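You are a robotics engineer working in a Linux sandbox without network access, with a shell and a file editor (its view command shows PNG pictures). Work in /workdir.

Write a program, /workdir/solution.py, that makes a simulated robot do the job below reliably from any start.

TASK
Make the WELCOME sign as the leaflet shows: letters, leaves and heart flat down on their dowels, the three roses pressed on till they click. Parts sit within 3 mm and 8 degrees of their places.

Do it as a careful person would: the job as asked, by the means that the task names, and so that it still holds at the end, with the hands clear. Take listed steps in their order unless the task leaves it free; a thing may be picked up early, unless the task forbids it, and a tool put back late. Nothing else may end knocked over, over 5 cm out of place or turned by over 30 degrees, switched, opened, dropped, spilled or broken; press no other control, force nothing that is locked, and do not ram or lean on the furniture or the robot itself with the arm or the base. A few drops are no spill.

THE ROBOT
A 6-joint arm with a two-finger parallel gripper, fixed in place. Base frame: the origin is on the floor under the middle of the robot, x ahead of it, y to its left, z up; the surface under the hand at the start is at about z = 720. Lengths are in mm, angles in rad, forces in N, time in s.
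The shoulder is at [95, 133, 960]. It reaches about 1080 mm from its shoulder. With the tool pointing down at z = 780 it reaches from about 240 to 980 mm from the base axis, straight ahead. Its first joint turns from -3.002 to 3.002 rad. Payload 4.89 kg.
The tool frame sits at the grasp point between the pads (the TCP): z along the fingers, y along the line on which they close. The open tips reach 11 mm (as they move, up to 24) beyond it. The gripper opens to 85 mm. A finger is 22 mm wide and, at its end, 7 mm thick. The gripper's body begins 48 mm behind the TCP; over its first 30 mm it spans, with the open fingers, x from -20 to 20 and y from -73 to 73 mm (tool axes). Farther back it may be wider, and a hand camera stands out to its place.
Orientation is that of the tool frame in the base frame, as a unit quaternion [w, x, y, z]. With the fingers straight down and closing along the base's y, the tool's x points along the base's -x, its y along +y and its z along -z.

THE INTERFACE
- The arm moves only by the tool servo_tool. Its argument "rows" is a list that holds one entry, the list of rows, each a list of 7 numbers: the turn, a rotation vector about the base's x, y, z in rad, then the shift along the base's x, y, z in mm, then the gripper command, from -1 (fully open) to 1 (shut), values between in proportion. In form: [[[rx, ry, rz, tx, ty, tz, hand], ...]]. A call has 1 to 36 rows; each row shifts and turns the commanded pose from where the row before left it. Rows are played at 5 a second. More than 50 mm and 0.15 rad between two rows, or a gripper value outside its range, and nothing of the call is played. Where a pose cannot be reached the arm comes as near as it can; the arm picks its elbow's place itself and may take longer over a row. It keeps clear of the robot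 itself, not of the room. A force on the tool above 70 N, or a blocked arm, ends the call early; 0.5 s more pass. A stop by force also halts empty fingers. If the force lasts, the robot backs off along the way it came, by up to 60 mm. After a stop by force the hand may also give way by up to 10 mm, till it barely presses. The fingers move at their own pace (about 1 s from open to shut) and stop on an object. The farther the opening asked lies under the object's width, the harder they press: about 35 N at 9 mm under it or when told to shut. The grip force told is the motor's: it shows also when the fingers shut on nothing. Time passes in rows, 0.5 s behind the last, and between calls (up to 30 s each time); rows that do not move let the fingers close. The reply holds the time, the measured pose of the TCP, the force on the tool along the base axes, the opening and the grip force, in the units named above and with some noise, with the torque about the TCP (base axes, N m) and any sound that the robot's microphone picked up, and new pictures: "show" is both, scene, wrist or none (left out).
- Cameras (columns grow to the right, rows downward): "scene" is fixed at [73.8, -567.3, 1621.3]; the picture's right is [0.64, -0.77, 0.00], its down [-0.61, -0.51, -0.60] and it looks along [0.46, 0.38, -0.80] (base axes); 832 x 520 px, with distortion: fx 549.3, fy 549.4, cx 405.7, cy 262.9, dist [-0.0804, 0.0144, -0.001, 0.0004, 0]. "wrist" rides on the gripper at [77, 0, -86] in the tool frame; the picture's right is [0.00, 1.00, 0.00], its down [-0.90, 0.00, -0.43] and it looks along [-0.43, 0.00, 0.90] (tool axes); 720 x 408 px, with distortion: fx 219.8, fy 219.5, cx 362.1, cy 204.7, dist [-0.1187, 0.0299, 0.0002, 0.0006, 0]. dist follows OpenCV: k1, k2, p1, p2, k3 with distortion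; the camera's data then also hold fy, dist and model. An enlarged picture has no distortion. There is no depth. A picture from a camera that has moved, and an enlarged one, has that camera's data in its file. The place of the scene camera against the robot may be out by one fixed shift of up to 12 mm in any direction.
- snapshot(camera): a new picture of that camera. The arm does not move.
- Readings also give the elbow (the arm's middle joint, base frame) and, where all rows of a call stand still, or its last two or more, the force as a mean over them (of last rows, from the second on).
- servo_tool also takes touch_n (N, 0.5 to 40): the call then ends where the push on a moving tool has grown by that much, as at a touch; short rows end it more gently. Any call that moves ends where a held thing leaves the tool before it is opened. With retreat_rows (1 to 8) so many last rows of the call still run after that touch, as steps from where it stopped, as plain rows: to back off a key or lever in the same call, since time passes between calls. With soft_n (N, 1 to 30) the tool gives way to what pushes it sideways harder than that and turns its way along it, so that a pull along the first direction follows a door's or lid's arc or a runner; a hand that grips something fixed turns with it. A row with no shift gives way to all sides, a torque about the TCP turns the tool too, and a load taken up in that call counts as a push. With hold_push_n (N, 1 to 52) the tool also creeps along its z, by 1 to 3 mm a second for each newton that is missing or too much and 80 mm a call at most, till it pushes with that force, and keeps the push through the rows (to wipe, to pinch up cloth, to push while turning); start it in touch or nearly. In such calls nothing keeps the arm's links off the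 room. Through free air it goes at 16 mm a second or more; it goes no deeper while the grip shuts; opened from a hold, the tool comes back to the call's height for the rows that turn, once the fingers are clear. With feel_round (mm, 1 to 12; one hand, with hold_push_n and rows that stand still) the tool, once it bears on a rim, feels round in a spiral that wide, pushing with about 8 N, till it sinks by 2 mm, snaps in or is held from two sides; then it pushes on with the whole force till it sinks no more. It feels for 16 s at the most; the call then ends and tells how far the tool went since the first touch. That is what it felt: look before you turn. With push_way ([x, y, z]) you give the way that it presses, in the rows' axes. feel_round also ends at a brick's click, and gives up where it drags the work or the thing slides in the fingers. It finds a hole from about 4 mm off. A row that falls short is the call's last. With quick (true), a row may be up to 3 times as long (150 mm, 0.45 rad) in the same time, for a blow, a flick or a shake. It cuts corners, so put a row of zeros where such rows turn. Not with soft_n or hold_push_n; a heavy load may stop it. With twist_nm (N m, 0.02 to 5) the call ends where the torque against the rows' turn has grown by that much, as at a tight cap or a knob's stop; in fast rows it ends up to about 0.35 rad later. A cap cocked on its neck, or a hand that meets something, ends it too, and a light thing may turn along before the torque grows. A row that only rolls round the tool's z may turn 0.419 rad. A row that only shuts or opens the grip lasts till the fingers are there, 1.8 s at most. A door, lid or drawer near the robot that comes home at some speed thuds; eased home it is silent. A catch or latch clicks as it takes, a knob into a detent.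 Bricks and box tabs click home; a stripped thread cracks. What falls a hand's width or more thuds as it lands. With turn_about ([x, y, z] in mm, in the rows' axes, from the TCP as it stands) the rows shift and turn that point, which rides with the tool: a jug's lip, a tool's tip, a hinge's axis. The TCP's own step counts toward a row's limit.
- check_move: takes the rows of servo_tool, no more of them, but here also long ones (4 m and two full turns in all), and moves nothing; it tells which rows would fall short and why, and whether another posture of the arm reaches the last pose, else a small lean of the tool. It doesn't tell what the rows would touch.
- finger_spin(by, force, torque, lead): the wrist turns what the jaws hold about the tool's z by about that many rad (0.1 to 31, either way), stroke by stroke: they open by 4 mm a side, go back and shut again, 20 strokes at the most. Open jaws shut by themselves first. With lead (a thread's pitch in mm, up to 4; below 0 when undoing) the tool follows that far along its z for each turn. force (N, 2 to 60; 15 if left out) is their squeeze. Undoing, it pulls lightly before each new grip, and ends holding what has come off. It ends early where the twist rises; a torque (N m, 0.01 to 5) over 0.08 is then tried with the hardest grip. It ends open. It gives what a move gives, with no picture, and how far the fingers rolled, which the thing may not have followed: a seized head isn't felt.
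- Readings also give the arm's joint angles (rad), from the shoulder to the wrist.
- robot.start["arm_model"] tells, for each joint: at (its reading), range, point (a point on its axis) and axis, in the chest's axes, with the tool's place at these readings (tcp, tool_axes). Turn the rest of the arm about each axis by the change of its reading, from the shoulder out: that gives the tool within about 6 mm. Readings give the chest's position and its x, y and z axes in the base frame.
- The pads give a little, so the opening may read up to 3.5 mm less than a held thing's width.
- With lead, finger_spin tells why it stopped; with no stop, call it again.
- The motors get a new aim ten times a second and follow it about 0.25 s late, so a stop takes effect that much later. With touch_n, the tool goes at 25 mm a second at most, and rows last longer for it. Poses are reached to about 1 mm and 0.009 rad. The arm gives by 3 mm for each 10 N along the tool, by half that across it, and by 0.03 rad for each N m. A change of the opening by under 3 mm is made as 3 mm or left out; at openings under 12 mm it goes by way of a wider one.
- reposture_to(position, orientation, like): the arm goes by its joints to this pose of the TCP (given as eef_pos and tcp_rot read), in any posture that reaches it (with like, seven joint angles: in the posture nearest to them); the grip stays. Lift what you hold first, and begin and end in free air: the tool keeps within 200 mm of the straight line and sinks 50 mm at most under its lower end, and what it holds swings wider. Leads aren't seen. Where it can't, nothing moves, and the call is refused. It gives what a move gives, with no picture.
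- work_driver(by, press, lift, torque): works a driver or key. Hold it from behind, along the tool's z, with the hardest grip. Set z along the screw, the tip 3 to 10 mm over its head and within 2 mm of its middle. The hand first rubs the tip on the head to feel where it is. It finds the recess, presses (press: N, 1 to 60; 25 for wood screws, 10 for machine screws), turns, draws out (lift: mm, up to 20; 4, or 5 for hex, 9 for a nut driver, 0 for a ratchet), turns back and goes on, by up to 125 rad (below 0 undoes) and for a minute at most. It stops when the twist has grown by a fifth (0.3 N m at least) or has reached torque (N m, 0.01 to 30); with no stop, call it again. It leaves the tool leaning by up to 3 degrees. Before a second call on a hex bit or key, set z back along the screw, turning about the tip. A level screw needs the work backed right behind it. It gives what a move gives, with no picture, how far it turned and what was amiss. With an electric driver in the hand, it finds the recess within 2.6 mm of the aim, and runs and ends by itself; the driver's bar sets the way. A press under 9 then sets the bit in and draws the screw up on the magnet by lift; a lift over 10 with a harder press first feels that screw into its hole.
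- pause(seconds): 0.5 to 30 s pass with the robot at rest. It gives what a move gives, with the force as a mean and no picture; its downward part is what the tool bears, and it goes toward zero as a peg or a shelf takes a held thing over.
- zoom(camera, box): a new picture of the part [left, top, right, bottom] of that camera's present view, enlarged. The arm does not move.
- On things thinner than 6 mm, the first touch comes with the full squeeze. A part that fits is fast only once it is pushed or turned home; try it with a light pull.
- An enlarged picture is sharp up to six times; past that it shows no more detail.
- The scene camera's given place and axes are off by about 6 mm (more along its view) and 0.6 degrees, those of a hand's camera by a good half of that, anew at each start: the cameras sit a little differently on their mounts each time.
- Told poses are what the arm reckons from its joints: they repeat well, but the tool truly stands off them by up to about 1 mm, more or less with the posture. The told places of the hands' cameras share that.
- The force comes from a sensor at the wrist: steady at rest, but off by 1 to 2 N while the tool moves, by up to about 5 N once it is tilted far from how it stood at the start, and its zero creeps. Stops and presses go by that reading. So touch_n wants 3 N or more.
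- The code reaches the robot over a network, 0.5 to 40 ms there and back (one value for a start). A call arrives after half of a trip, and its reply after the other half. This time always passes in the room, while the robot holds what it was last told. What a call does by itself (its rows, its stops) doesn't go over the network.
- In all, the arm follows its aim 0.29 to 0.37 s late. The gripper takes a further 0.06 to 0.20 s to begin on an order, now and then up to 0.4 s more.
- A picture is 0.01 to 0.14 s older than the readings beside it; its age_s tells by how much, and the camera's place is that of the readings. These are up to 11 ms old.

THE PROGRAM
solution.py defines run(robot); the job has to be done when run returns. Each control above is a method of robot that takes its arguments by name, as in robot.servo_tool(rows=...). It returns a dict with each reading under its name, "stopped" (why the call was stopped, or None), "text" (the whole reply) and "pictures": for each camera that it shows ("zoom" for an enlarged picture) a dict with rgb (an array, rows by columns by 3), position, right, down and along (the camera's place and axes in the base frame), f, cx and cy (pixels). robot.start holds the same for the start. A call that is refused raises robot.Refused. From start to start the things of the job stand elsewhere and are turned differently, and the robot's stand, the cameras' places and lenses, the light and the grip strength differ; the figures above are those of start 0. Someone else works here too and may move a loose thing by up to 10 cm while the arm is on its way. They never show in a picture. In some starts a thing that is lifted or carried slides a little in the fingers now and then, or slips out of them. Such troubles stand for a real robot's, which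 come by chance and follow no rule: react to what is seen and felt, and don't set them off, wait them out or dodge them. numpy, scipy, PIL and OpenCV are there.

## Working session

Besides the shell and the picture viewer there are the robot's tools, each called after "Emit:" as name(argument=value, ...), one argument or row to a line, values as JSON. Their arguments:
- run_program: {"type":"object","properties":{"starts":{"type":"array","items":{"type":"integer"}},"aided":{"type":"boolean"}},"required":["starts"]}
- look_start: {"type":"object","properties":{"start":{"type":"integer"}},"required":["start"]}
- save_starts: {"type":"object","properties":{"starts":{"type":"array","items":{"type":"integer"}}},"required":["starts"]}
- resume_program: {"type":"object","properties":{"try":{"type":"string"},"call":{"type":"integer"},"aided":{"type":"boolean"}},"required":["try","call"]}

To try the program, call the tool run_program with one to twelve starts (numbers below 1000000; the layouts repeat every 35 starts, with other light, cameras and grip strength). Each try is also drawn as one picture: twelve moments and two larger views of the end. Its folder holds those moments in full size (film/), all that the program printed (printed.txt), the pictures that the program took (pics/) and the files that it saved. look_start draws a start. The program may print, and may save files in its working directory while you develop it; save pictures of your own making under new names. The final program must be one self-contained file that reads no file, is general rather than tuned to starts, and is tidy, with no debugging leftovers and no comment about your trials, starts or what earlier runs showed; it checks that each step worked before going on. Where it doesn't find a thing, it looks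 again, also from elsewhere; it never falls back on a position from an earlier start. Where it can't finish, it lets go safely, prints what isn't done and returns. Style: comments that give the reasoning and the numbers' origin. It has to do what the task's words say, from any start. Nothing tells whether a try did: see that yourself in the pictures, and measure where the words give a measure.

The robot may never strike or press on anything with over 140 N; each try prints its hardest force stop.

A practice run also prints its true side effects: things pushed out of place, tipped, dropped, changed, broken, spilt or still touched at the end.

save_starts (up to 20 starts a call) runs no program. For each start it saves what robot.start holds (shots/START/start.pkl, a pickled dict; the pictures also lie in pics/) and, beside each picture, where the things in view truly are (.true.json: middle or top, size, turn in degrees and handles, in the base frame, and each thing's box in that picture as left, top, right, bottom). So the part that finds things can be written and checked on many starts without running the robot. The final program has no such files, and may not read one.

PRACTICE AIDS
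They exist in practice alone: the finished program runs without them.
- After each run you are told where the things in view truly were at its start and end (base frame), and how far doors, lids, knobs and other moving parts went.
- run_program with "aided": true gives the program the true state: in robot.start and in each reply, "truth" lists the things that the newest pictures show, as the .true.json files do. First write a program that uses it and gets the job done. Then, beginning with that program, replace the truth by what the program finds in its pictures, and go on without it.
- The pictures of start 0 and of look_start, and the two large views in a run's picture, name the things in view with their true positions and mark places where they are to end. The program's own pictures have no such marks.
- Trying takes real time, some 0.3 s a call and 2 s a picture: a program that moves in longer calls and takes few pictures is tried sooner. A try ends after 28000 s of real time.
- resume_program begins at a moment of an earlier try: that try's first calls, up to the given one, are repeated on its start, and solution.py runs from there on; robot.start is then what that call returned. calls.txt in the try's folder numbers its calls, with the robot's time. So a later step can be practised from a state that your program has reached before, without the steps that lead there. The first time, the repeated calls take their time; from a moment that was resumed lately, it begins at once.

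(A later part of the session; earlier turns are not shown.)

```bash
cd /workdir/dev; cat p8_work.py
```

```text
    def look_round(self, point, yaw=None, wide=False):
        """Notes the parts about a point, and gives the picture."""
        point = at_height(point[:2], self.scene.table)
        self.travel(self.vantage(point, 330, yaw))
        if wide:
            self.wide.append(self.arm.look())
            self.scene.read_table(self.wide)
        view = self.arm.look(point, 1.9)
        self.scene.notice(view)
        return view

    def examine(self, point, shape):
        """Looks from three sides at a thing that one picture leaves in doubt."""
        views = []
        for slant in circle(0.34, 3):
            self.travel(self.vantage(point, 190, slant=slant))
            views.append(self.arm.look(point, 3))
        self.scene.unravel(views, point, shape)

    def survey(self):
        """One picture covers 300 x 550 mm; three on each side of the board take in the loose parts."""
        for offset in ((170, -370), (10, -370), (-150, -370), (-150, 350), (10, 350), (170, 350)):
            with contextlib.suppress(Unreachable):
                self.look_round(self.scene.board[:2, 3] + offset, 0, wide=offset[0] < 100)
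        print('survey', len(self.scene.loose), [(p.shape.name[-4:], round(p.merit, 2)) for p in self.scene.loose if p.merit < 1.25], 'mats', len(self.scene.mats), 'leaflet', self.scene.leaflet is not None) #DEV
        return True

    def search(self, shape, near):
        """Goes over the whole table, from a point outwards, until a part of this shape turns up."""
        scene, examined = self.scene, []
        spots = scene.board[:2, 3] + grid([-150, 10, 170, 290], [-560, -300, 0, 300])
        spots = [near, near] + sorted(spots, key=lambda spot: np.linalg.norm(spot - near[:2]))
        for first, (k, spot) in itertools.product((0, 1), enumerate(spots)):
            if scene.of_shape(shape):
                return
            with contextlib.suppress(Unreachable):
                view = self.look_round(spot, (-0.8, 1.6)[(first + k) % 2])
                for point in scene.unexplained(view, shape, spot, 200):
                    if not scene.of_shape(shape) and sum(np.linalg.norm(point - old) < 20 for old in examined) <= first:
                        examined.append(point)
                        self.examine(point, shape)
        raise Missing(f'no {shape.name} is to be seen')

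    def sight_board(self, point):
        """The board as seen from here, so with the same error of the arm as the part in the fingers."""
        arm, scene = self.arm, self.scene
        view = arm.look(point, 1.3)
        if self.held:
            view.hide(self.held.shape, view.tool @ self.held.pose)
        for step in scene.done:
            view.hide(PLACES[step][0], scene.place(step))
        edges = functools.partial(board_edges, covered=list(scene.done))
        board, shares = fit_face([view], edges, scene.board, [3, 3, 0.3, 0.002, 0.002, 0.02], (8, 4, 2.4, 1.2, 0.8))
        d = inverse(scene.board) @ board #DEV
        print('| board n%d' % view.n, np.round(shares, 2), d[:3, 3].round(1), np.degrees(turn_vector(d[:3, :3])).round(1)) #DEV
        DEV['notes'].append(('board', view.n, board, set(scene.done))) #DEV
        if min(shares[:2]) < 0.4:       # of the rim and of the stripe
            return None
        scene.follow(board)
        return board

    def refind_board(self):
        """Someone may have moved it."""
        scene = self.scene
        self.carry(self.vantage(scene.board[:3, 3], 380))
        board = self.match_board(scene.board[:2, 3], scene.board[2, 3], yaw_of(scene.board) + np.arange(-0.8, 0.8, 0.08))
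        if board is not None:
            scene.follow(board)
        if self.sight_board(scene.board[:3, 3]) is None:
            raise Trouble('the board cannot be made out')

    # ---- taking a part

    def risk(self, tool, out, maps, openings):
        """What speaks against working here, after coming in against the direction `out`."""
        lean = np.arccos(np.clip(-tool[2, 2], -1, 1))
        if lean > 1.2 or not (self.arm.reaches(tool) and self.arm.reaches(moved(tool, HOVER * out))):
            return np.inf
        points = np.vstack([hand_points(opening) for opening in openings])
        tight, roomy = np.max([self.crowding(moved(tool, back * out), maps, points, 0.8) for back in (0, 8, 20, HOVER)], 0)
        return 8 * (tight > 0) + 2 * tight + min(1.5, 0.3 * roomy) + lean + 20 * max(0, lean - 0.65)

    def best_fit(self, step, held, width, maps):
        """Of the turns that suit the place, the one with the least risk: that risk, and the turn."""
        place = self.scene.place(step)
        return min((self.risk(place @ flat_pose(0, 0, 0, angle) @ held, UP, maps, (width, width + 7)), angle)
                   for angle in PLACES[step][0].turns)

    def plan(self, part, step):
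        """The safest hold and its cost; one that does not also suit the board costs a second grasp."""
        maps, placing_maps, best = self.scene.obstacles(part), self.scene.obstacles(part, step), (np.inf, None)
        for hold in holds_for(part.shape, part.upset):
            if hold.cost >= best[0]:
                break
            tool = part.pose @ hold.taking
            cost = hold.cost + self.risk(tool, -tool[:3, 2], maps, (hold.width, hold.opening))
            cost += 3 * sum(np.allclose(hold.taking, other.taking, atol=0.3) for other in part.tried)
            if cost < best[0]:
                cost += min(REGRASP, self.best_fit(step, hold.held, hold.width, placing_maps)[0])
                if cost < best[0]:
                    best = cost, hold
        return best

    def hold_for(self, part, step):
        cost, hold = self.plan(part, step)
        DEV['plan'] = cost #DEV
        if hold is None:
            raise Unreachable(f'the {part.shape.name} lies out of reach')
        return hold

    def find(self, step):
        """The part that is best taken for this step, seen afresh from close by: it may have been moved."""
        scene, shape = self.scene, PLACES[step][0]
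        near = self.arm.tool[:3, 3]
        for _ in range(4):
            self.search(shape, near)
            part = min(scene.of_shape(shape),
                       key=lambda part: (not scene.on_board(part), self.plan(part, step)[0] + len(part.tried)))
            near, hold = part.middle, self.plan(part, step)[1]
            self.travel(self.vantage(near, 210, hold and lean_and_yaw(part.pose @ hold.taking)[1]))
            view = self.arm.look(near, 2.2)
            scene.notice(view, part)
            part = scene.nearest(shape, near)
            if scene.unexplained(view, shape, near, 25) or part and (part.upset or part.tried):
                self.examine(part.middle if part else near, shape)
                part = scene.nearest(shape, near)
            if part:
                return part
            print('   not there any more:', shape.name, DEV['n'], near) #DEV
        raise Trouble(f'the {shape.name} keeps out of sight')

    def take(self, part, step):
        """Grips the part and lifts it."""
        arm, hold = self.arm, self.hold_for(part, step)
        part.tried.append(hold)
        tool = part.pose @ hold.taking
        out = -tool[:3, 2]
        self.travel(moved(tool, HOVER * out))
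        arm.set_opening(hold.opening)
        # Seen with the hand turned as for the grasp, the arm's own error drops out.
        view = arm.look(part.middle, 3.5)
        placed, share = refit(view, part.shape, part.pose)
        print('%-10s n%d at' % (part.shape.name, view.n), placed[:3, 3].round(), 'tilt %.0f plan %.1f hold %.1f lean %.0f w %.0f share %.2f/%.2f shift %.1f' % (np.degrees(tilt_of(placed)), DEV['plan'], hold.cost, np.degrees(np.linalg.norm(lean_and_yaw(tool)[0])), hold.width, part.merit, share, apart(placed, part.pose)), end=' ') #DEV
        DEV['notes'].append(('take', view.n, part.shape.name, placed)) #DEV
        if share < 0.55 or apart(placed, part.pose) > 5:
            raise Trouble(f'the {part.shape.name} is no longer where it was')
        part.pose, tool = placed, placed @ hold.taking
        held, unloaded = hold.held, arm.force[2]
        if arm.feel(tool, 6, 5, via=moved(tool, 22 * out)):
            # The rim of a mat may stop a finger and still leave wall enough.  The tips reach farther as they shut.
            arm.move(moved(arm.tool, out * (0.3 + tip_reach(hold.width) - tip_reach(hold.opening))))
            short = (arm.tool - tool)[:3, 3] @ placed[:3, :3]
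            print('short', short, end=' ') #DEV
            if hold.depth - short @ hold.outward < 2.2:
                arm.move(moved(arm.tool, HOVER * out))
                raise Trouble('the fingers met something')
            held = moved(held, short)
        arm.set_opening(hold.width - 10)        # 9 mm under the width gives the full squeeze
        print('grip %.1f f %.0f' % (arm.opening - hold.width, arm.reply['grasp_force']), arm.force) #DEV
        if abs(arm.opening - hold.width) > 5:
            arm.set_opening(max(hold.opening, arm.opening + 5))
            arm.move(moved(arm.tool, HOVER * out))
            raise Trouble('the fingers closed on something else')
        self.scene.loose.remove(part)
        self.held, self.gripped = Part(part.shape, inverse(held), tried=part.tried), arm.opening
        start, free = arm.tool, moved(arm.tool, 10 * UP)
        if arm.feel(free, 3.5, 5) and arm.force[2] < unloaded - 3:
            # Fallen askew onto a dowel, a part can jam there and lift the board, which weighs 8 N.
            print('   stuck', arm.force, unloaded) #DEV
            arm.move(start)
            self.scene.loose.append(part)
            self.let_go()
            raise Trouble(f'the {part.shape.name} is caught on something')
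        arm.move(free, moved(free, 30 * unit(out + UP)), step=15)

    def carry(self, goal):
        self.travel(goal, *([apply(self.held.pose, self.held.shape.points[::4])] if self.held else []))

    def measure_held(self):
        """Finds how the part sits in the fingers; it may have slid or turned there."""
        arm, part = self.arm, self.held
        view = arm.look(apply(arm.tool, part.middle), 3.2)
        middle, best = pose(part.middle), (0.0, None)
        slides = grid([0, -6, 6], [0], [0, -5, 5], [0, -0.2, 0.2], [0, -0.3, 0.3, -0.6, 0.6], [0])
        for slide in sorted(slides, key=lambda slide: abs(slide) @ [1, 1, 1, 45, 20, 1]):
            guess = middle @ nudge(slide) @ inverse(middle) @ part.pose
            placed, share = fit_part([view], part.shape, view.tool @ guess, IN_HAND)
            if share > best[0]:
                best = share, inverse(view.tool) @ placed
            if best[0] > 0.78:
                break
        d = inverse(part.pose) @ best[1] if best[0] else np.eye(4) #DEV
        print('     held n%d share %.2f d' % (view.n, best[0]), d[:3, 3].round(1), np.degrees(turn_vector(d[:3, :3])).round(1), end=' ') #DEV
        DEV['notes'].append(('held', view.n, part.shape.name, best[1], part.pose)) #DEV
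        if best[0] < 0.5:
            raise Trouble(f'the {part.shape.name} cannot be made out in the fingers')
        before, part.pose = part.middle, best[1]
        # One picture tells the distance to 1.5 mm only.  Short of a clear slide, the grasp knows it better.
        sunk = (before - part.middle) @ part.pose[:3, 2]
        if abs(sunk) < 2.3:
            self.correct_depth(0.7 * sunk)

    def correct_depth(self, rise):
        """Shifts the held part's pose along the line of sight, which leaves its picture the same."""
        part = self.held
        ray = part.middle - self.arm.mount[:3, 3]
        part.pose = moved(part.pose, ray * rise / (ray @ part.pose[:3, 2]))

    def let_go(self):
        """Takes the push off first, or the arm would spring down as the fingers open."""
        arm = self.arm
        if arm.force[2] > 5:
            arm.move(moved(arm.tool, UP * arm.force[2] * GIVE))
        self.held = None
        arm.set_opening(arm.opening + 9)
        arm.move(moved(arm.tool, HOVER * UP), step=15)
        arm.set_opening(FULL_OPENING)

    def set_aside(self):
        """Lays the held part on a free spot, as nearly face up as the hold allows."""
        arm, scene, part = self.arm, self.scene, self.held
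        spots = [spot for mat in scene.mats
                 for spot in apply(mat, at_height(grid(np.arange(-100, 101, 20), np.arange(-70, 71, 20)), 0))]
        if not spots:       # then on the table, round the board
            spots = apply(scene.board, at_height(circle(BOARD_RADIUS + 70, 36), -BOARD_THICKNESS))
        maps, options = scene.obstacles(), []
        for spot in spots:
            room = min([np.linalg.norm(other.middle[:2] - spot[:2]) for other in scene.loose] + [90])
            options.append((np.linalg.norm(spot[:2] - arm.tool[:2, 3]) / 40 + (90 - room) / 2.5, *spot))
        best, foot = (np.inf, None), footing(part.shape, part.pose, arm.opening)
        for cost, *spot in sorted(options):
            for yaw in yaw_of(scene.board) + np.arange(8) * np.pi / 4 if cost < best[0] else ():
                tool = flat_pose(*spot, yaw) @ inverse(foot)
                risk = cost + self.risk(tool, UP, maps, (arm.opening + 9,))
                if risk < best[0]:
                    best = risk, tool
        tool = best[1]
        if tool is None:
            raise Unreachable(f'there is no spot to lay the {part.shape.name} down')
        print('     set aside', tool[:3, 3].round(), round(best[0], 1), 'left %.0f lean %.0f' % (np.degrees(tilt_of(tool @ part.pose)), np.degrees(np.arccos(-tool[2, 2])))) #DEV
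        self.carry(moved(tool, HOVER * UP))
        arm.feel(moved(tool, -12 * UP), 4, 3)
        scene.loose.append(Part(part.shape, tool @ part.pose, tried=part.tried))
        self.let_go()

    # ---- putting it on the board

    def stage(self, place):
        """The tool pose, near a place, that shows the held part against the bare strip beside the letters."""
        tool = self.scene.board @ moved(place, HOVER * UP) @ inverse(self.held.pose)
        eye, middle = (tool @ self.arm.mount)[:3, 3], apply(tool, self.held.middle)
        behind = eye + (middle - eye) * (self.scene.board[2, 3] - eye[2]) / (middle - eye)[2]
        goal = moved(tool, apply(self.scene.board, [0.9 * place[0, 3], 66 if place[1, 3] > 10 else -66, 0]) - behind)
        return goal if self.arm.reaches(goal) else tool

    def lower(self, seat):
        """Lowers the held part until it touches; gives its height above the seat."""
        arm, tool = self.arm, seat @ inverse(self.held.pose)
        start = max(DOWEL_HEIGHT + 4, arm.tool[2, 3] - tool[2, 3] + 3)
        arm.move(moved(arm.tool, 3 * UP), moved(tool, start * UP), step=30)
        if not arm.feel(moved(tool, (DOWEL_HEIGHT + 4) * UP), 5, 5):
            arm.feel(moved(tool, -3.5 * UP), 5, 1.5)
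            if arm.tool[2, 3] - tool[2, 3] > DOWEL_HEIGHT / 2:      # it may only be sticking on a tip's slope
                print('     first h %.1f' % (arm.tool[2, 3] - tool[2, 3])) #DEV
                arm.feel(moved(tool, -2 * UP), 12, 1.5)
        print('     lower n%d h %.1f' % (DEV['n'], arm.tool[2, 3] - tool[2, 3]), (arm.tool - tool)[:2, 3].round(2), arm.force, arm.reply['moment'], arm.clicks) #DEV
        return arm.tool[2, 3] - tool[2, 3]

    def insert(self, seat):
        """Gets the held part down over its dowels.  Their tips guide it from 1.3 mm off."""
        arm, down = self.arm, DOWEL_HEIGHT / 2
        height = self.lower(seat)
        if abs(height - DOWEL_HEIGHT) < 4:
            # It stands on the tips, which tells how low it truly hangs, and so where it is.
            self.correct_depth(DOWEL_HEIGHT - height)
            height = self.lower(seat)
        if abs(height - DOWEL_HEIGHT) < 4:
            top = arm.tool[2, 3]
            arm.play([np.zeros(6)] * 10, hold_push_n=10, feel_round=3, push_way=[0, 0, -1])
            height += arm.tool[2, 3] - top
            print('     felt h %.1f' % height, arm.reply.get('the tool went since the first touch'), arm.force) #DEV
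        return height < down

    def put_on(self, step):
        """Puts the held part on its dowels and lets go; tells whether the hold allowed that."""
        arm, scene, part = self.arm, self.scene, self.held
        for _ in range(4):
            risk, angle = self.best_fit(step, inverse(part.pose), arm.opening, scene.obstacles(None, step, (0, 4)))
            if risk > REGRASP:
                print('     risk', risk) #DEV
                return False
            place = PLACES[step][1] @ flat_pose(0, 0, 0, angle)
            self.carry(self.stage(place))
            self.measure_held()
            if self.sight_board(scene.place(step)[:3, 3]) is None:
                self.refind_board()
                continue
            tool = scene.board @ place @ inverse(part.pose)
            if self.risk(tool, UP, scene.obstacles(None, step, (0, 4)), (arm.opening, arm.opening + 7)) > REGRASP:
                print('     risk after measuring') #DEV
                continue
            # A last look from just above the dowels leaves hardly any way to go blind.
            arm.move(moved(tool, HOVER * UP), step=30)
            arm.feel(moved(tool, 20 * UP), 5, 5)
            board = self.sight_board(scene.place(step)[:3, 3])
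            if self.insert((scene.board if board is None else board) @ place):
                self.let_go()
                return True
            arm.move(moved(arm.tool, HOVER * UP), step=15)
        return False

    def sits(self, step, view):
        """Whether this picture shows the part at its place, flat on the board."""
        scene, shape, view = self.scene, PLACES[step][0], copy.copy(view)
        for other in scene.done - {step}:
            view.hide(PLACES[other][0], scene.place(other))
        turns = (0,) if isinstance(shape, Flat) else (0, 0.3, -0.3)      # a rose is free to turn on its dowel
        placed, share = max((fit_part([view], shape, scene.place(step) @ flat_pose(0, 0, 0, angle), SEATED) for angle in turns),
                            key=lambda fit: fit[1])
        off = inverse(scene.place(step)) @ placed #DEV
        print('     sits %d n%d share %.2f' % (step, view.n, share), off[:3, 3].round(1), np.degrees(turn_vector(off[:3, :3])).round(1)) #DEV
        return share > 0.5 and scene.seats(step, placed)

    def press(self, step):
        """Presses on a rose's middle with the shut fingers, 4 N harder each time, until it clicks."""
        arm, scene = self.arm, self.scene
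        top = apply(scene.place(step), UP * (PLACES[step][0].height + tip_reach(0)))
        maps, yaw = scene.obstacles(), lean_and_yaw(arm.tool)[1]
        tools = [hand_pose(top, yaw + swing) for swing in sorted(np.arange(-6, 6) * np.pi / 6, key=abs)]
        tool = min(tools, key=lambda tool: self.risk(moved(tool, 10 * UP), UP, maps, (0,)))
        self.travel(moved(tool, 35 * UP))
        arm.set_opening(0)
        clicks = arm.clicks
        arm.feel(moved(tool, -5 * UP), 4, 2.5)
        while arm.clicks <= clicks and arm.force[2] < 46 and arm.tool[2, 3] > tool[2, 3] - 5:
            print('       press h %.1f' % (arm.tool[2, 3] - tool[2, 3]), arm.force, arm.reply['moment']) #DEV
            arm.move(moved(arm.tool, -4 * GIVE * UP))
        print('     pressed h %.1f' % (arm.tool[2, 3] - tool[2, 3]), arm.force, arm.clicks) #DEV
        arm.move(moved(arm.tool, UP * (HOVER + arm.force[2] * GIVE)), step=15)
        arm.set_opening(FULL_OPENING)

    def roses(self):
        return [step for step in sorted(self.scene.done, reverse=True) if isinstance(PLACES[step][0], Rose)]

    def fasten_roses(self):
        """Presses the roses on the board, the newest first, until each has given its click."""
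        for step in self.roses():
            if self.arm.clicks < len(self.roses()):
                self.press(step)
        return self.arm.clicks >= len(self.roses())

    # ---- the whole job

    def recover(self):
        """After trouble: empty fingers, clear of everything, and a look for what may have fallen."""
        arm = self.arm
        for tries_left in (2, 1, 0):
            with contextlib.suppress(Trouble):
                arm.play([np.zeros(6)] * 5)
                spot, fallen = arm.tool[:3, 3], self.held and arm.opening < self.gripped - 4
                print('   recover at', spot, 'opening', arm.opening, self.gripped, 'fallen', bool(fallen)) #DEV
                arm.move(moved(arm.tool, 30 * UP), step=15)
                if self.held and not fallen:
                    return self.set_aside() if tries_left else self.put_down()
                self.held = None
                arm.set_opening(FULL_OPENING)
                return self.look_round(spot) if fallen else None

    def put_down(self):
        """The last resort with a part in the fingers: straight down until it touches."""
        self.arm.feel(moved(self.arm.tool, UP * (self.scene.table - self.arm.tool[2, 3])), 4, 5)
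        self.let_go()

    def persist(self, tries, action, *arguments):
        """Repeats an action until it tells of success, with a recovery after each trouble."""
        for _ in range(tries):
            try:
                if action(*arguments):
                    return True
            except Missing as trouble:
                print(f'Leaving this step for later: {trouble}.')
                break
            except Exception as trouble:        # a fit that breaks down on one picture is trouble like any other
                print(f'Trying again: {trouble}')
                if not isinstance(trouble, Trouble): print(_tb.format_exc()) #DEV
                self.recover()
        return False

    def attempt(self, step):
        """One go at a step; tells whether the part is then seen at its place."""
        arm, scene = self.arm, self.scene
        part = self.find(step)
        if scene.seats(step, part.pose):
            scene.loose.remove(part)
            return True
        self.take(part, step)
        if not self.put_on(step):
            self.set_aside()
            return False
        if self.sits(step, arm.look(apply(scene.place(step), UP * part.shape.height / 2), 3.2)):
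            return True
        self.refind_board()
        self.look_round(scene.place(step)[:3, 3])
        return False

    def inspect(self):
        """Looks the sign over from above, and takes back the steps that do not hold."""
        scene, unseen = self.scene, set(self.scene.done)
        self.refind_board()
        while unseen:
            step = min(unseen)
            point = scene.place(step)[:3, 3]
            self.travel(self.vantage(point, 240))
            self.sight_board(point)
            view = self.arm.look(point, 2)
            good = {k for k in unseen if in_full_view(view, PLACES[k][0], scene.place(k)) and self.sits(k, view)}
            if step not in good:
                scene.done.remove(step)
                scene.notice(view)
            unseen -= good | {step}
        return True

    def work(self):
        """Goes through the leaflet's steps, and again for whatever the inspection finds wanting."""
        if not (self.persist(3, self.calibrate) and self.persist(2, self.survey)):
            return
        for _ in range(3):
            for step in range(len(PLACES)):
                if step not in DEV.get('steps', [step]): continue #DEV
                if step not in self.scene.done and self.persist(10, self.attempt, step):
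                    self.scene.done.add(step)
                    self.persist(2, self.fasten_roses)
            self.persist(2, self.inspect)
            self.persist(1, self.fasten_roses)
            if not self.left_to_do():
                return
            if len(self.scene.done) >= len(DEV.get('steps', PLACES)): return #DEV

    def left_to_do(self):
        done = self.scene.done if self.scene else set()
        left = [f'the {shape.name} of step {step + 1} is not on its dowels'
                for step, (shape, _) in enumerate(PLACES) if step not in done]
        if done and self.arm.clicks < len(self.roses()):
            left.append('a rose has not clicked')
        return left


def run(robot):
    job = Job(robot)
    DEV['job'] = job #DEV
    try:
        job.work()
    except Exception as error:      # whatever it was, the hand must end empty and clear
        print(f'Giving up: {error!r}')
        print(_tb.format_exc()) #DEV
        job.recover()
    left = job.left_to_do()
    print(f'Not done: {"; ".join(left)}.' if left else 'The sign is made.')
```

```bash
cd /workdir/dev; cat t21.py t22.py x_tumble.py devwrap.py lib.py x_all.py; ls /workdir /workdir/*/ | head -80
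```

```text
from lib import *
def crop(v,p,half=36,out=330):
    c=v.project(p); h=half*v.pixels_per_mm(p); z=out/2/h
    A=np.array([[z,0,out/2-z*c[0]],[0,z,out/2-z*c[1]]])
    return cv2.warpAffine(((v.raw/255.)**.75*255).astype(np.uint8),A,(out,out),flags=cv2.INTER_CUBIC)
SH={s.name:s for f in FAMILIES for s in f}
if __name__=='__main__':
  ims=[]
  for a in sys.argv[1:]:
    pat,n=a.split(':'); r=Run(pat); nt=[x for x in r.m['notes'] if x[0]=='unravel' and x[1][-1]==int(n)][0]
    for k in nt[1]:
        v=r.view(k); ims.append(closeup(v,SH[nt[3]],nt[4],36,300) if nt[4] is not None else crop(v,nt[2],40,300))
  sheet(ims,6,300)
from t21 import *
from multiprocessing import Pool
import time
def mk(base_top,flank,dome_lines):
    out={}
    for S,base,rim,dome in ((LARGE_ROSE,(20.26,1.6,9.3),[(24.62, 15.29), (23.49, 18.39), (22.42, 18.04), (21.56, 17.43)], [(17.6, 23.05), (11.1, 25.3)]),(SMALL_ROSE,(16.14,1.8,9.0),[(19.49, 14.4), (18.6, 17.12), (17.76, 16.8), (17.23, 16.24)], [(14.8, 20.2), (8.0, 23.1)])):
        R=Rose(S.name,S.colour,S.height,(base[0],base[1],base_top or base[2]),1.21,rim,dome)
        lines=[]
        if flank: lines+=[np.array([[*p,base[1]],[*p,base_top or base[2]]]) for p in circle(base[0],36)]
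        if dome_lines: lines+=[at_height(np.vstack([circle(r,18),[r,0]]),z) for r,z in dome]
        if lines:
            p,w=map(np.vstack,zip(*(along(l,1.2,False) for l in lines))); R.points=np.vstack([R.points,p]); R.ways=np.vstack([R.ways,w])
        out[S.name]=R
    return out
cases=[('013_start38',291,LARGE_ROSE),('013_start38',329,LARGE_ROSE),('013_start38',412,LARGE_ROSE),('013_start38',510,SMALL_ROSE),('013_start40',264,LARGE_ROSE),('013_start40',306,LARGE_ROSE),('013_start40',405,SMALL_ROSE),('013_start40',428,SMALL_ROSE)]
def prep(c):
    pat,n,S=c; r=Run(pat); nt=[x for x in r.m['notes'] if x[0]=='unravel' and x[1][-1]==n][0]
    vs=[r.view(k) for k in nt[1]]; ps=[np.where(v.hidden,.5,presence(family_of(S),v,r.m['colour'])) for v in vs]
    return vs,ps,S,tumbled_matches(vs,ps,nt[2],S)
data=[prep(c) for c in cases]
for var in [(0,0,0),(0,1,0),(11,1,0),(12,1,0),(13,1,0)]:
    M=mk(*var); row=[]
    for vs,ps,S,G in data:
        S=M[S.name]; res=[]
        for g in G:
            P,s=refit(vs,S,g); m=np.median([judge([v],[p],S,P)[1] for v,p in zip(vs,ps)])
            res.append((m,s,np.degrees(tilt_of(P))))
        b=max(res); row.append('%.2f/%.2f/%3.0f'%b)
    print(var,*row)

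# dev experiment: let parts fall turned on their side, then have the job do their step
def run(robot):
    job = Job(robot); DEV['job'] = job
    job.calibrate(); job.survey()
    arm, scene = job.arm, job.scene
    rng = np.random.default_rng(int(scene.board[0, 3] * 7))
    real_hold_for = job.hold_for
    for step in [2, int(rng.choice([0, 1, 3, 4, 5])), 7, 13, 14, 15, 16]:
        shape = PLACES[step][0]
        try:
            part = job.find(step)
            maps = scene.obstacles(part)
            def cost(h):
                t = part.pose @ h.taking
                return h.cost + job.risk(t, -t[:3, 2], maps, (h.width, h.opening))
            hold = min((h for h in holds_for(shape, False) if -0.6 < h.taking[2, 0] < -0.55 and h.cost < 6), key=cost)
            if cost(hold) < 9: job.hold_for = lambda p, s: hold
            DEV['plan'] = 0
            job.take(part, step); job.hold_for = real_hold_for
            for _ in range(200):
                spot = scene.board[:3, 3] + np.r_[rng.uniform(-70, 110), rng.choice([-1, 1]) * rng.uniform(130, 400), rng.uniform(38, 50)]
                tool = flat_pose(*spot, rng.uniform(0, 6.3)) @ pose(rotation=DOWN @ turn([0, 0.95, 0]))
                tool = moved(tool, spot - apply(tool, job.held.middle))
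                if job.risk(tool, UP, scene.obstacles(), (85,)) < 8.5: break
            job.carry(tool)
            rows = [[0., 0., 0., *map(float, rng.uniform(-1, 1, 2) * 14), 0., -1.]] * 4
            before = list(scene.loose)
            scene.of_shape = lambda s: [p for p in scene.loose if p.shape is s and not any(p.is_near(o) for o in before)]
            arm.asked = 85; arm.note(robot.servo_tool(rows=[rows])); job.held = None
            arm.set_opening(85); arm.move(moved(arm.tool, 30 * UP))
            v = job.look_round(spot)
            T = [(t['name'], t['centre'], t.get('tilt')) for t in robot.pause(seconds=0.5).get('truth', []) if t['name'].lower().endswith(shape.name.lower()) and np.hypot(*(np.array(t['centre'][:2]) - spot[:2])) < 90]
            print('TUMBLE', shape.name, 'n', v.n, spot.round(), T, 'clock', arm.reply['clock'])
        except Trouble as t:
            job.hold_for = real_hold_for
            print('TROUBLE', t); job.recover()
        ok = job.persist(10, job.attempt, step)
        scene.__dict__.pop('of_shape', None)
        if ok:
            scene.done.add(step); job.persist(2, job.fasten_roses)
        print('RESULT', shape.name, ok, 'clock', arm.reply['clock'])
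DEV_CLOCK = 1900


# ---- DEV
import pickle as _pk, time as _t, sys as _sys, builtins as _b, traceback as _tb
DEV={'views':[],'n':0,'notes':[]}
_log=open('log.txt','w'); _rep=open('replies.txt','w')
def print(*a,**k):
    _b.print(*a,**k,file=_log); _log.flush()
    if globals().get('DEV_ECHO'): _b.print(*a,**k)
class _Limit(BaseException): pass
class _Proxy:
    Refused=None
    def __init__(s,r): s._r=r; s.start=r.start; s.Refused=r.Refused
    def __getattr__(s,k):
        f=getattr(s._r,k)
        def g(**kw):
            DEV['n']+=1
            out=f(**kw)
            _rep.write('#%d %s %s\n%s\n'%(DEV['n'],k,{a:b for a,b in kw.items() if a!='rows'},out.get('text'))); _rep.flush()
            if 'truth' in out: DEV['notes'].append(('truth',DEV['n'],out['truth']))
            st=out.get('stopped')
            if st and 'as much as was asked' not in st: print('   [call %d stopped: %s]'%(DEV['n'],st[:150]))
            w=[l for l in out.get('text','').split('\n') if any(w in l.lower() for w in('sound','click','thud','heard'))]
            if w: print('   [call %d heard: %s]'%(DEV['n'],w))
            if out.get('clock',0)>globals().get('DEV_CLOCK',1300): raise _Limit()
            return out
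        return g
if 'DEV_STEPS' in globals(): DEV['steps']=DEV_STEPS
np.set_printoptions(suppress=True,precision=2)
_view=Arm.view
def _logged(s,picture):
    v=_view(s,picture)
    f=_sys._getframe(2)
    DEV['views'].append(dict(n=DEV['n'],tool=v.tool,mount=s.mount,opening=v.opening,tag=f.f_code.co_name,f=picture['f'],cx=picture['cx'],cy=picture['cy']))
    v.n=DEV['n']
    return v
Arm.view=_logged
_run=run
def run(robot):
    t=_t.time()
    try: _run(_Proxy(robot))
    except _Limit: _b.print('DEV LIMIT')
    except Exception: _b.print(_tb.format_exc()); print(_tb.format_exc())
    finally:
        j=DEV.get('job')
        _pk.dump(dict(views=DEV['views'],notes=DEV['notes'],mount=j and j.arm.mount,told=j and j.arm.told_mount,board=j and j.scene and j.scene.board,
                      mats=j and j.scene and j.scene.mats, leaflet=j and j.scene and j.scene.leaflet, colour=j and j.scene and j.scene.table_colour),open('meta.pkl','wb'))
        _b.print('real',round(_t.time()-t),'cpu',round(_t.process_time()),'calls',DEV['n'],'pics',len(DEV['views']),'clock',j and j.arm.reply.get('clock'),'done',j and j.scene and len(j.scene.done))
import pickle,sys,glob,json,os
src=''.join(open(f).read() for f in sorted(glob.glob('/workdir/dev/p[1-8]_*.py')))
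open('/tmp/sol_all.py','w').write(src)
exec(compile(src,'/tmp/sol_all.py','exec'))
np.set_printoptions(precision=2,suppress=True,linewidth=160)
from sheet import sheet
class Run:
    def __init__(s,pat):
        s.dir=sorted(glob.glob('/workdir/runs/'+pat))[-1]; s.m=pickle.load(open(s.dir+'/meta.pkl','rb')); s.start=int(s.dir.split('start')[-1].split('_')[0])
        s.meta={v['n']:v for v in s.m['views']}; fs=sorted(glob.glob(s.dir+'/pics/*_zoom.png'),key=lambda f:int(os.path.basename(f).split('_')[0])); s.files=dict(zip(list(s.meta)[::-1],fs[::-1]))
    def view(s,n,mount=None):
        v=s.meta[n]; rgb=cv2.imread(s.files[n])[:,:,::-1]
        V=View(dict(rgb=rgb,f=v['f'],cx=v['cx'],cy=v['cy']),v['tool']@(s.m['mount'] if mount is None else mount),v['tool'],v['opening']); V.n=n; V.raw=rgb; return V
    def tagged(s,tag): return [n for n,v in s.meta.items() if v['tag']==tag]
def overlay(v,shape=None,P=None,z=1,im=None):
    if im is None:
        im=cv2.resize(((v.rgb/255)**.7*255).astype(np.uint8),None,fx=z,fy=z)
        im[cv2.resize(v.hidden,None,fx=z,fy=z)>0,2]=120
    if shape is not None:
        pts,px,n=silhouette(v,shape,P)
        dots(im,px,(0,255,255),z)
    return im
def dots(im,px,col,z=1,r=14):
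    for p in px:
        if abs(p).max()<5000: cv2.circle(im,tuple(np.int32(((p+.5)*z-.5)*16)),r,col,-1,cv2.LINE_AA,4)
def truth(start):
    out={}
    for f in glob.glob(f'/workdir/shots/{start}/pics/*.true.json'):
        for t in json.load(open(f))['things']: out[(t['name'],*t['centre'])]=t
    return list(out.values())
def closeup(v,shape,P,half=45,out=480,reach=1.4):
    c=v.project(apply(P,UP*shape.height/2)); h=half*v.pixels_per_mm(P[:3,3]); z=out/2/h
    A=np.array([[z,0,out/2-z*c[0]],[0,z,out/2-z*c[1]]])
    im=cv2.warpAffine(((v.raw/255.)**.75*255).astype(np.uint8),A,(out,out),flags=cv2.INTER_CUBIC)
    im[cv2.warpAffine(v.hidden,A,(out,out))>0,2]=110
    T=lambda p:p*z+A[:,2]
    dots(im,T(silhouette(v,shape,P)[1]),(0,255,255),1,16)
    for e in part_edges(v,shape,P,reach): dots(im,T(e.pixels),(255,0,0),1,20)
    return im

def silhouette(v,shape,P):
    px,n,o,i=visible_edges(v,shape,P); return shape.points[o],px[o],n[o]
def scene_of(r):
    sc=Scene(r.m['board']); sc.mats=r.m['mats']; sc.leaflet=r.m['leaflet']; sc.table_colour=r.m['colour']; sc.rebuild(); return sc
def show(sc): return [(p.shape.name,p.pose[:3,3].round(1),round(np.degrees(tilt_of(p.pose))),round(float(p.merit),2)) for p in sc.loose]
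DEV={'notes':[]}

/workdir:
dev
pics
runs
shots
solution.py
start0

/workdir/dev/:
B0.pkl
bak
base.py
brief.py
build.sh
cal0.pkl
devwrap.py
geo.py
large_hull.pkl
lib.py
mosaic.png
p1_model.py
p2_rose.py
p3_board.py
p4_arm.py
p5_scene.py
p6_grip.py
p7_job.py
p8_work.py
sheet.py
small_hull.pkl
sub.py
t1.py
t10.py
t11.py
t12.py
t13.py
t14.py
t15.py
t16.py
t17.py
t18.py
t19.py
t2.py
t20.py
t21.py
t22.py
t23.py
t24.py
t3.py
t4.py
t5.py
t6.py
t7.py
t8.py
t9.py
tl.sh
trace.py
trace2.py
trace3.py
traced.pkl
v1.py
x_all.py
x_collect.py
x_drop.py
x_rose.py
x_steps.py
x_tumble.py

/workdir/pics/:

/workdir/runs/:
002_start0
003_start0
004_start0
005_start0
006_start1
006_start11
006_start2
006_start3
```

```bash
cd /workdir/dev; for s in 44 46 47 48 49 50; do echo == $s; grep -E "TUMBLE|unravel|RESULT" /workdir/runs/014_start$s/log.txt | cut -c1-200; done
```

```text
== 44
   unravel n49 [643. 204. 735.] [('letter L', 1.31)] -> letter L 1.31 (array([642.6, 204.4, 735.2]), 0)
   unravel n70 [ 630. -242.  747.] [('letter L', 0.91)] -> letter L 1.32 (array([ 629.3, -242. ,  747.5]), 177)
   unravel n90 [704.  39. 754.] [('letter L', 1.29)] -> letter L 1.29 (array([704.4,  39.4, 754.9]), 90)
RESULT letter L True clock 227.3
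TUMBLE letter W n 125 [703. 190. 781.] [('wooden letter w', [751.0, 198.0, 735.0], 16)] clock 262.5
RESULT letter W True clock 310.2
TUMBLE leaf n 163 [ 669. -369.  789.] [('wooden leaf', [656.0, -350.0, 753.0], 90)] clock 342.2
   unravel n172 [ 652. -348.  748.] [] -> leaf 1.34 (array([ 655.4, -350.2,  753. ]), 89)
   unravel n180 [ 655. -350.  753.] [('leaf', 1.36)] -> leaf 1.36 (array([ 655.3, -350.2,  753.2]), 89)
   unravel n198 [ 656. -350.  752.] [] -> leaf 1.42 (array([ 655.6, -340.9,  753.3]), 91)
   unravel n216 [ 655. -342.  752.] [] -> leaf 1.34 (array([ 650.4, -350.9,  752.9]), 88)
   unravel n236 [ 522. -468.  734.] [('leaf', 1.43)] -> leaf 1.43 (array([ 522.7, -468.1,  734.2]), 0)
RESULT leaf True clock 521.6
TUMBLE heart n 271 [ 567. -355.  780.] [('wooden heart', [588.0, -354.0, 755.0], 90)] clock 554.4
   unravel n280 [ 588. -358.  748.] [] -> heart 1.14 (array([ 587.5, -353.9,  755.5]), 91)
   unravel n288 [ 587. -355.  756.] [('heart', 1.4)] -> heart 1.4 (array([ 587.3, -354.1,  755.3]), 91)
   unravel n308 [ 523. -466.  735.] [('heart', 1.46)] -> heart 1.46 (array([ 522.6, -465.5,  734.5]), 0)
RESULT heart True clock 695.8
RESULT large rose True clock 764.5
TUMBLE small rose n 391 [672.  -7. 781.] [] clock 800.5
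   unravel n400 [721. -35. 727.] [] -> small rose 1.26 (array([720.1, -33.8, 736.8]), 78)
   unravel n408 [720. -34. 737.] [('small rose', 1.23)] -> small rose 1.29 (array([719.9, -33.5, 738. ]), 76)
RESULT small rose True clock 895.9
TUMBLE small rose n 448 [ 713. -389.  785.] [] clock 928.4
   unravel n459 [ 722. -386.  736.] [] -> small rose 1.36 (array([ 722.3, -385.6,  737.1]), 64)
   unravel n477 [ 722. -385.  738.] [] -> small rose 1.36 (array([ 726.1, -384.9,  738.5]), 84)
   unravel n497 [ 722. -462.  740.] [('small rose', 1.45)] -> small rose 1.45 (array([ 721.6, -461.7,  739.3]), 2)
RESULT small rose True clock 1086.2
== 46
TUMBLE letter L n 56 [776. 335. 785.] [('wooden letter l', [761.0, 323.0, 742.0], 101)] clock 106.3
   unravel n65 [774. 325. 737.] [] -> letter L 1.27 (array([761.7, 321.2, 743.1]), 107)
   unravel n73 [762. 322. 743.] [('letter L', 1.24)] -> letter L 1.29 (array([761.4, 322.5, 742.5]), 101)
   unravel n93 [855. 318. 736.] [('letter L', 1.35)] -> letter L 1.35 (array([855. , 317.9, 736.2]), 1)
RESULT letter L True clock 267.5
TUMBLE letter C n 128 [ 771. -250.  783.] [] clock 298.5
RESULT letter C True clock 342.7
TUMBLE leaf n 168 [ 788. -318.  787.] [('wooden leaf', [754.0, -267.0, 735.0], 0), ('wooden leaf', [799.0, -281.0, 735.0], 0)] clock 381.4
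   unravel n188 [ 799. -281.  735.] [('leaf', 1.38)] -> leaf 1.38 (array([ 799.1, -281.8,  734.7]), 1)
   unravel n205 [ 800. -281.  735.] [('leaf', 1.36)] -> leaf 1.36 (array([ 799.2, -281.1,  734.7]), 1)
RESULT leaf True clock 492.2
TUMBLE heart n 240 [ 732. -331.  782.] [('wooden heart', [732.0, -342.0, 735.0], 0)] clock 521.9
RESULT heart True clock 572.8
TUMBLE large rose n 279 [767. 231. 779.] [('large rose', [720.0, 181.0, 735.0], 171)] clock 615.3
   unravel n288 [722. 182. 739.] [] -> large rose 1.27 (array([719.8, 181.3, 735.1]), 172)
   unravel n310 [662. 168. 728.] [] -> large rose 1.27 (array([658.5, 173.8, 744.2]), 91)
   unravel n318 [658. 173. 745.] [('large rose', 1.33)] -> large rose 1.33 (array([657.9, 173.2, 744.5]), 92)
RESULT large rose True clock 841.9
TUMBLE small rose n 379 [803. 226. 780.] [] clock 883.4
   unravel n388 [830. 221. 737.] [] -> small rose 1.33 (array([827.8, 222. , 749.1]), 92)
   unravel n396 [828. 222. 750.] [('small rose', 1.34)] -> small rose 1.34 (array([828. , 221.7, 748.2]), 91)
   unravel n417 [834. 299. 741.] [('small rose', 1.45)] -> small rose 1.45 (array([834.5, 298.9, 740. ]), 0)
RESULT small rose True clock 1026.0
TUMBLE small rose n 461 [ 820. -382.  780.] [] clock 1068.3
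RESULT small rose True clock 1130.4
== 47
TUMBLE letter L n 56 [761. -23. 781.] [('wooden letter l', [728.0, -23.0, 736.0], 90)] clock 104.9
   unravel n65 [738. -25. 728.] [] -> letter W 1.03 (array([728.5, -24.7, 726.5]), 85)
   unravel n75 [616. -43. 728.] [] -> letter L 0.0 0.0
   unravel n83 [809.  76. 728.] [('letter C', 1.29)] -> letter C 1.29 (array([817.9,  83.8, 730.9]), 11)
   unravel n89 [754. 247. 728.] [('letter E', 1.33)] -> letter E 1.33 (array([762.5, 248.3, 726.2]), 1)
   unravel n99 [ 888. -179.  728.] [] -> letter L 0.0 0.0
   unravel n107 [832.  90. 728.] [('letter C', 1.3)] -> letter C 1.3 (array([818.5,  83.8, 731.4]), 11)
   unravel n115 [441.  35. 728.] [] -> letter O 0.79 (array([441. ,  50.6, 723.8]), 78)
   unravel n121 [423.  75. 728.] [] -> letter L 0.0 0.0
   unravel n127 [402.  53. 728.] [] -> letter L 0.0 0.0
   unravel n133 [408.  10. 728.] [] -> letter L 0.0 0.0
   unravel n139 [355.  38. 728.] [] -> letter L 0.0 0.0
   unravel n145 [359.  17. 728.] [] -> letter L 0.0 0.0
   unravel n155 [ 503. -157.  728.] [] -> letter L 0.0 0.0
   unravel n161 [ 444. -179.  728.] [] -> letter W 0.65 (array([ 445.6, -188. ,  716.6]), 84)
   unravel n167 [ 423. -228.  728.] [] -> letter C 0.89 (array([ 446.3, -207.8,  706.3]), 95)
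   unravel n173 [ 405. -197.  728.] [] -> letter O 0.6 (array([ 433.4, -184.9,  738. ]), 73)
   unravel n179 [ 343. -182.  728.] [] -> letter L 0.0 0.0
   unravel n187 [ 684. -401.  728.] [] -> letter C 0.97 (array([ 663.1, -416.1,  738.6]), 62)
   unravel n193 [ 656. -398.  728.] [] -> letter M 0.99 (array([ 642.4, -411.7,  746.3]), 61)
   unravel n201 [ 907. -410.  728.] [] -> letter L 0.0 0.0
   unravel n207 [ 772. -382.  728.] [] -> letter L 0.0 0.0
   unravel n213 [ 809. -358.  728.] [] -> letter L 0.0 0.0
   unravel n219 [ 723. -397.  728.] [] -> letter L 0.71 (array([ 716. , -415.7,  754.3]), 106)
   unravel n229 [ 504. -509.  728.] [] -> letter M 0.67 (array([ 506.8, -489.1,  730.9]), 73)
   unravel n235 [ 510. -613.  728.] [] -> letter M 0.81 (array([ 505.2, -610.4,  729.4]), 80)
   unravel n241 [ 446. -610.  728.] [] -> letter L 0.0 0.0
   unravel n247 [ 431. -426.  728.] [] -> letter C 0.55 (array([ 442.4, -426.4,  719.8]), 78)
   unravel n253 [ 581. -365.  728.] [] -> letter L 0.0 0.0
   unravel n259 [ 443. -383.  728.] [] -> letter M 0.79 (array([ 440.5, -392.4,  734.7]), 73)
   unravel n265 [ 406. -389.  728.] [] -> letter L 0.0 0.0
   unravel n271 [ 363. -564.  728.] [] -> letter L 0.0 0.0
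   unravel n277 [ 385. -414.  728.] [] -> letter L 0.0 0.0
   unravel n289 [ 447. -749.  728.] [] -> letter C 0.86 (array([ 445. , -751.2,  704. ]), 88)
   unravel n295 [ 447. -859.  728.] [] -> letter L 0.0 0.0
   unravel n303 [ 364. -752.  728.] [] -> letter L 0.0 0.0
   unravel n309 [ 361. -706.  728.] [] -> letter L 0.0 0.0
   unravel n315 [ 367. -859.  728.] [] -> letter L 0.0 0.0
   unravel n323 [737. -22. 728.] [] -> letter W 1.02 (array([727.1, -23.9, 732.4]), 88)
   unravel n335 [811.  75. 728.] [('letter C', 1.34)] -> letter C 1.34 (array([818.6,  83.8, 731.1]), 11)
   unravel n341 [824. -85. 728.] [] -> letter L 0.0 0.0
   unravel n349 [ 892. -227.  728.] [] -> letter W 0.82 (array([ 880.8, -198.8,  743.5]), 81)
   unravel n355 [ 892. -166.  728.] [] -> letter C 0.75 (array([ 873.6, -165.4,  735.2]), 83)
   unravel n363 [ 887. -190.  728.] [] -> letter O 0.78 (array([ 875.6, -188.3,  714.9]), 81)
   unravel n371 [832.  87. 728.] [('letter C', 1.26)] -> letter C 1.26 (array([818. ,  83.7, 731.2]), 11)
   unravel n379 [418.  97. 728.] [] -> letter L 0.0 0.0
   unravel n385 [406. 122. 728.] [] -> letter L 0.0 0.0
== 48
TUMBLE letter L n 56 [ 851. -207.  788.] [('wooden letter l', [834.0, -244.0, 736.0], 90)] clock 100.4
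   unravel n65 [ 835. -247.  729.] [] -> letter L 1.26 (array([ 834.3, -245.1,  736.6]), 92)
   unravel n73 [ 834. -245.  737.] [('letter L', 1.19)] -> letter L 1.19 (array([ 834.3, -244.7,  736.7]), 89)
RESULT letter L True clock 252.6
TUMBLE letter E n 123 [ 839. -265.  788.] [('wooden letter e', [855.0, -242.0, 743.0], 33)] clock 288.4
   unravel n146 [ 675. -321.  736.] [('letter E', 1.27)] -> letter E 1.27 (array([ 675.6, -320.9,  736.3]), 0)
RESULT letter E True clock 377.2
TUMBLE leaf n 181 [ 817. -362.  783.] [('wooden leaf', [826.0, -343.0, 735.0], 0), ('wooden leaf', [819.0, -405.0, 735.0], 0)] clock 414.6
   unravel n190 [ 918. -376.  726.] [('leaf', 1.34)] -> leaf 1.34 (array([ 918. , -376.4,  725.7]), 1)
RESULT leaf True clock 470.7
TUMBLE heart n 226 [ 850. -365.  789.] [('wooden heart', [929.0, -334.0, 726.0], 180)] clock 502.0
RESULT heart True clock 552.0
TUMBLE large rose n 265 [717.  64. 783.] [('large rose', [713.0, 61.0, 764.0], 90)] clock 585.8
   unravel n274 [714.  54. 750.] [] -> large rose 1.39 (array([713.4,  60. , 765. ]), 92)
   unravel n282 [713.  60. 766.] [('large rose', 1.3)] -> large rose 1.3 (array([713.3,  59.9, 765. ]), 92)
   unravel n302 [778. 279. 743.] [('large rose', 1.47)] -> large rose 1.47 (array([778.5, 279.2, 742.4]), 0)
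RESULT large rose True clock 733.1
TUMBLE small rose n 347 [853.  87. 789.] [] clock 778.4
   unravel n356 [958. 121. 729.] [] -> small rose 1.31 (array([952.1, 120.7, 739.8]), 91)
   unravel n364 [953. 122. 740.] [('small rose', 1.33)] -> small rose 1.33 (array([952.7, 122. , 740. ]), 84)
RESULT small rose True clock 898.0
TUMBLE small rose n 419 [729. 155. 784.] [] clock 929.6
   unravel n428 [684. 139. 729.] [] -> small rose 1.36 (array([684.1, 140. , 738.3]), 63)
   unravel n436 [684. 140. 739.] [('small rose', 1.31)] -> small rose 1.31 (array([683.7, 140.3, 738.2]), 64)
RESULT small rose True clock 1029.7
== 49
   unravel n49 [504. 318. 733.] [('letter L', 1.33)] -> letter L 1.33 (array([504. , 317.7, 732.5]), 15)
TUMBLE letter L n 62 [ 754. -392.  788.] [('wooden letter l', [743.0, -412.0, 736.0], 0)] clock 114.9
RESULT letter L True clock 159.7
TUMBLE letter W n 100 [ 677. -267.  785.] [('wooden letter w', [661.0, -293.0, 741.0], 21)] clock 191.2
RESULT letter W True clock 243.2
TUMBLE leaf n 140 [ 700. -353.  786.] [('wooden leaf', [723.0, -379.0, 741.0], 90)] clock 286.1
   unravel n149 [ 723. -381.  737.] [] -> leaf 1.15 (array([ 722.6, -378.9,  741.1]), 91)
   unravel n157 [ 722. -379.  741.] [('leaf', 1.36)] -> leaf 1.36 (array([ 722.6, -378.9,  742. ]), 89)
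   unravel n175 [ 722. -380.  741.] [] -> leaf 1.34 (array([ 723.7, -388.7,  741.4]), 91)
   unravel n193 [ 724. -388.  741.] [] -> leaf 1.41 (array([ 724.8, -380.8,  742.6]), 91)
   unravel n211 [ 725. -381.  741.] [] -> leaf 1.39 (array([ 712.5, -379.6,  741.9]), 89)
   unravel n229 [ 712. -380.  741.] [] -> leaf 1.37 (array([ 712.3, -386.8,  741.8]), 89)
   unravel n247 [ 712. -388.  741.] [] -> leaf 1.22 (array([ 712.4, -396.9,  741.8]), 88)
   unravel n265 [ 709. -400.  741.] [('leaf', 1.23)] -> leaf 1.32 (array([ 709.4, -401.9,  742.3]), 86)
   unravel n283 [ 709. -400.  741.] [] -> leaf 1.38 (array([ 710.9, -390.7,  741.6]), 90)
   unravel n301 [ 711. -392.  741.] [] -> leaf 1.28 (array([ 704.5, -401.5,  741.1]), 91)
   unravel n319 [ 705. -401.  741.] [] -> leaf 1.38 (array([ 711.3, -406.5,  742.4]), 91)
RESULT leaf False clock 689.0
TUMBLE heart n 344 [780. 259. 786.] [('wooden heart', [766.0, 228.0, 735.0], 180)] clock 719.3
RESULT heart True clock 758.5
TUMBLE large rose n 382 [630. 126. 783.] [('large rose', [617.0, 137.0, 734.0], 174)] clock 791.2
   unravel n391 [617. 136. 733.] [] -> large rose 1.26 (array([616.3, 137. , 734.8]), 174)
   unravel n411 [683. 204. 752.] [('large rose', 1.27)] -> large rose 1.27 (array([683.3, 204.4, 753.2]), 91)
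RESULT large rose True clock 931.0
RESULT small rose True clock 1008.0
TUMBLE small rose n 495 [ 685. -209.  789.] [] clock 1049.2
   unravel n504 [ 709. -264.  738.] [('small rose', 0.0)] -> small rose 1.19 (array([ 709.4, -264.1,  735.8]), 145)
   unravel n524 [ 669. -325.  748.] [('small rose', 1.36)] -> small rose 1.36 (array([ 669.2, -324.8,  746.9]), 66)
RESULT small rose True clock 1199.7
== 50
TUMBLE letter L n 56 [661. 144. 791.] [('wooden letter l', [676.0, 143.0, 736.0], 90)] clock 106.0
   unravel n65 [615. 120. 728.] [] -> letter O 0.82 (array([632.3, 125.5, 731.2]), 69)
   unravel n71 [692. 139. 728.] [] -> letter O 1.17 (array([682.5, 142.3, 722.5]), 74)
   unravel n77 [548.  93. 728.] [] -> letter L 0.0 0.0
   unravel n83 [447. 154. 728.] [] -> letter L 0.0 0.0
   unravel n89 [450. 117. 728.] [] -> letter L 0.0 0.0
   unravel n101 [404. 180. 728.] [] -> letter L 0.0 0.0
   unravel n107 [389. 140. 728.] [] -> letter L 0.0 0.0
   unravel n113 [659. 140. 728.] [] -> letter M 1.26 (array([678.9, 144.1, 724.1]), 87)
   unravel n121 [802. 207. 728.] [] -> letter O 0.92 (array([806.4, 215.9, 709. ]), 76)
   unravel n127 [759.  97. 728.] [] -> letter L 0.0 0.0
   unravel n137 [ 451. -113.  728.] [] -> letter M 0.85 (array([ 443.3, -130.1,  742.4]), 77)
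   unravel n143 [369. -24. 728.] [] -> letter L 0.0 0.0
   unravel n149 [ 409. -199.  728.] [] -> letter M 0.65 (array([ 430.3, -218.8,  746.6]), 71)
   unravel n155 [ 445. -226.  728.] [] -> letter L 0.56 (array([ 444.5, -240.9,  732.8]), 75)
   unravel n165 [802. 274. 728.] [] -> letter L 0.0 0.0
   unravel n173 [838.   7. 728.] [] -> letter L 0.0 0.0
   unravel n179 [776. -57. 749.] [] -> letter L 0.0 0.0
   unravel n187 [ 640. -247.  728.] [] -> letter E 0.86 (array([ 614.2, -260.2,  749.8]), 60)
   unravel n193 [ 619. -244.  728.] [] -> letter O 0.97 (array([ 596.6, -261.1,  747.5]), 60)
   unravel n201 [ 395. -338.  728.] [] -> letter L 0.0 0.0
   unravel n207 [ 435. -461.  728.] [] -> letter L 0.0 0.0
   unravel n213 [ 386. -295.  728.] [] -> letter L 0.0 0.0
   unravel n219 [ 444. -489.  728.] [] -> letter L 0.0 0.0
   unravel n225 [ 594. -234.  728.] [] -> letter L 0.0 0.0
   unravel n231 [ 548. -209.  728.] [] -> letter L 0.0 0.0
   unravel n237 [ 340. -412.  728.] [] -> letter L 0.0 0.0
   unravel n243 [ 346. -262.  728.] [] -> letter L 0.0 0.0
   unravel n251 [ 677. -401.  737.] [] -> letter L 0.0 0.0
   unravel n257 [ 736. -231.  728.] [] -> letter L 0.0 0.0
   unravel n263 [ 767. -213.  728.] [] -> letter L 0.0 0.0
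   unravel n269 [ 712. -241.  728.] [] -> letter L 0.0 0.0
   unravel n277 [ 800. -341.  728.] [] -> letter C 0.89 (array([ 802.4, -336.8,  718. ]), 80)
   unravel n283 [ 800. -298.  728.] [] -> letter W 0.94 (array([ 800.8, -330.7,  712.8]), 81)
   unravel n293 [ 440. -635.  728.] [] -> letter L 0.78 (array([ 442.6, -640.3,  711.3]), 71)
   unravel n299 [ 394. -623.  728.] [] -> letter L 0.0 0.0
   unravel n305 [ 440. -742.  728.] [] -> letter C 0.84 (array([ 445.7, -745.1,  707.5]), 92)
   unravel n311 [ 391. -521.  728.] [] -> letter L 0.0 0.0
   unravel n317 [ 412. -500.  728.] [] -> letter L 0.0 0.0
   unravel n323 [ 400. -748.  728.] [] -> letter L 0.73 (array([ 406.7, -763.8,  719.2]), 77)
   unravel n329 [ 342. -635.  728.] [] -> letter L 0.0 0.0
   unravel n341 [689. 142. 728.] [] -> letter O 1.23 (array([682.9, 144.8, 728.8]), 87)
   unravel n347 [450. 121. 728.] [] -> letter C 0.92 (array([445.1, 122.1, 707.9]), 78)
   unravel n355 [615. 120. 728.] [] -> letter C 0.86 (array([615.6, 119.8, 725.1]), 69)
   unravel n361 [545.  90. 728.] [] -> letter L 0.0 0.0
```

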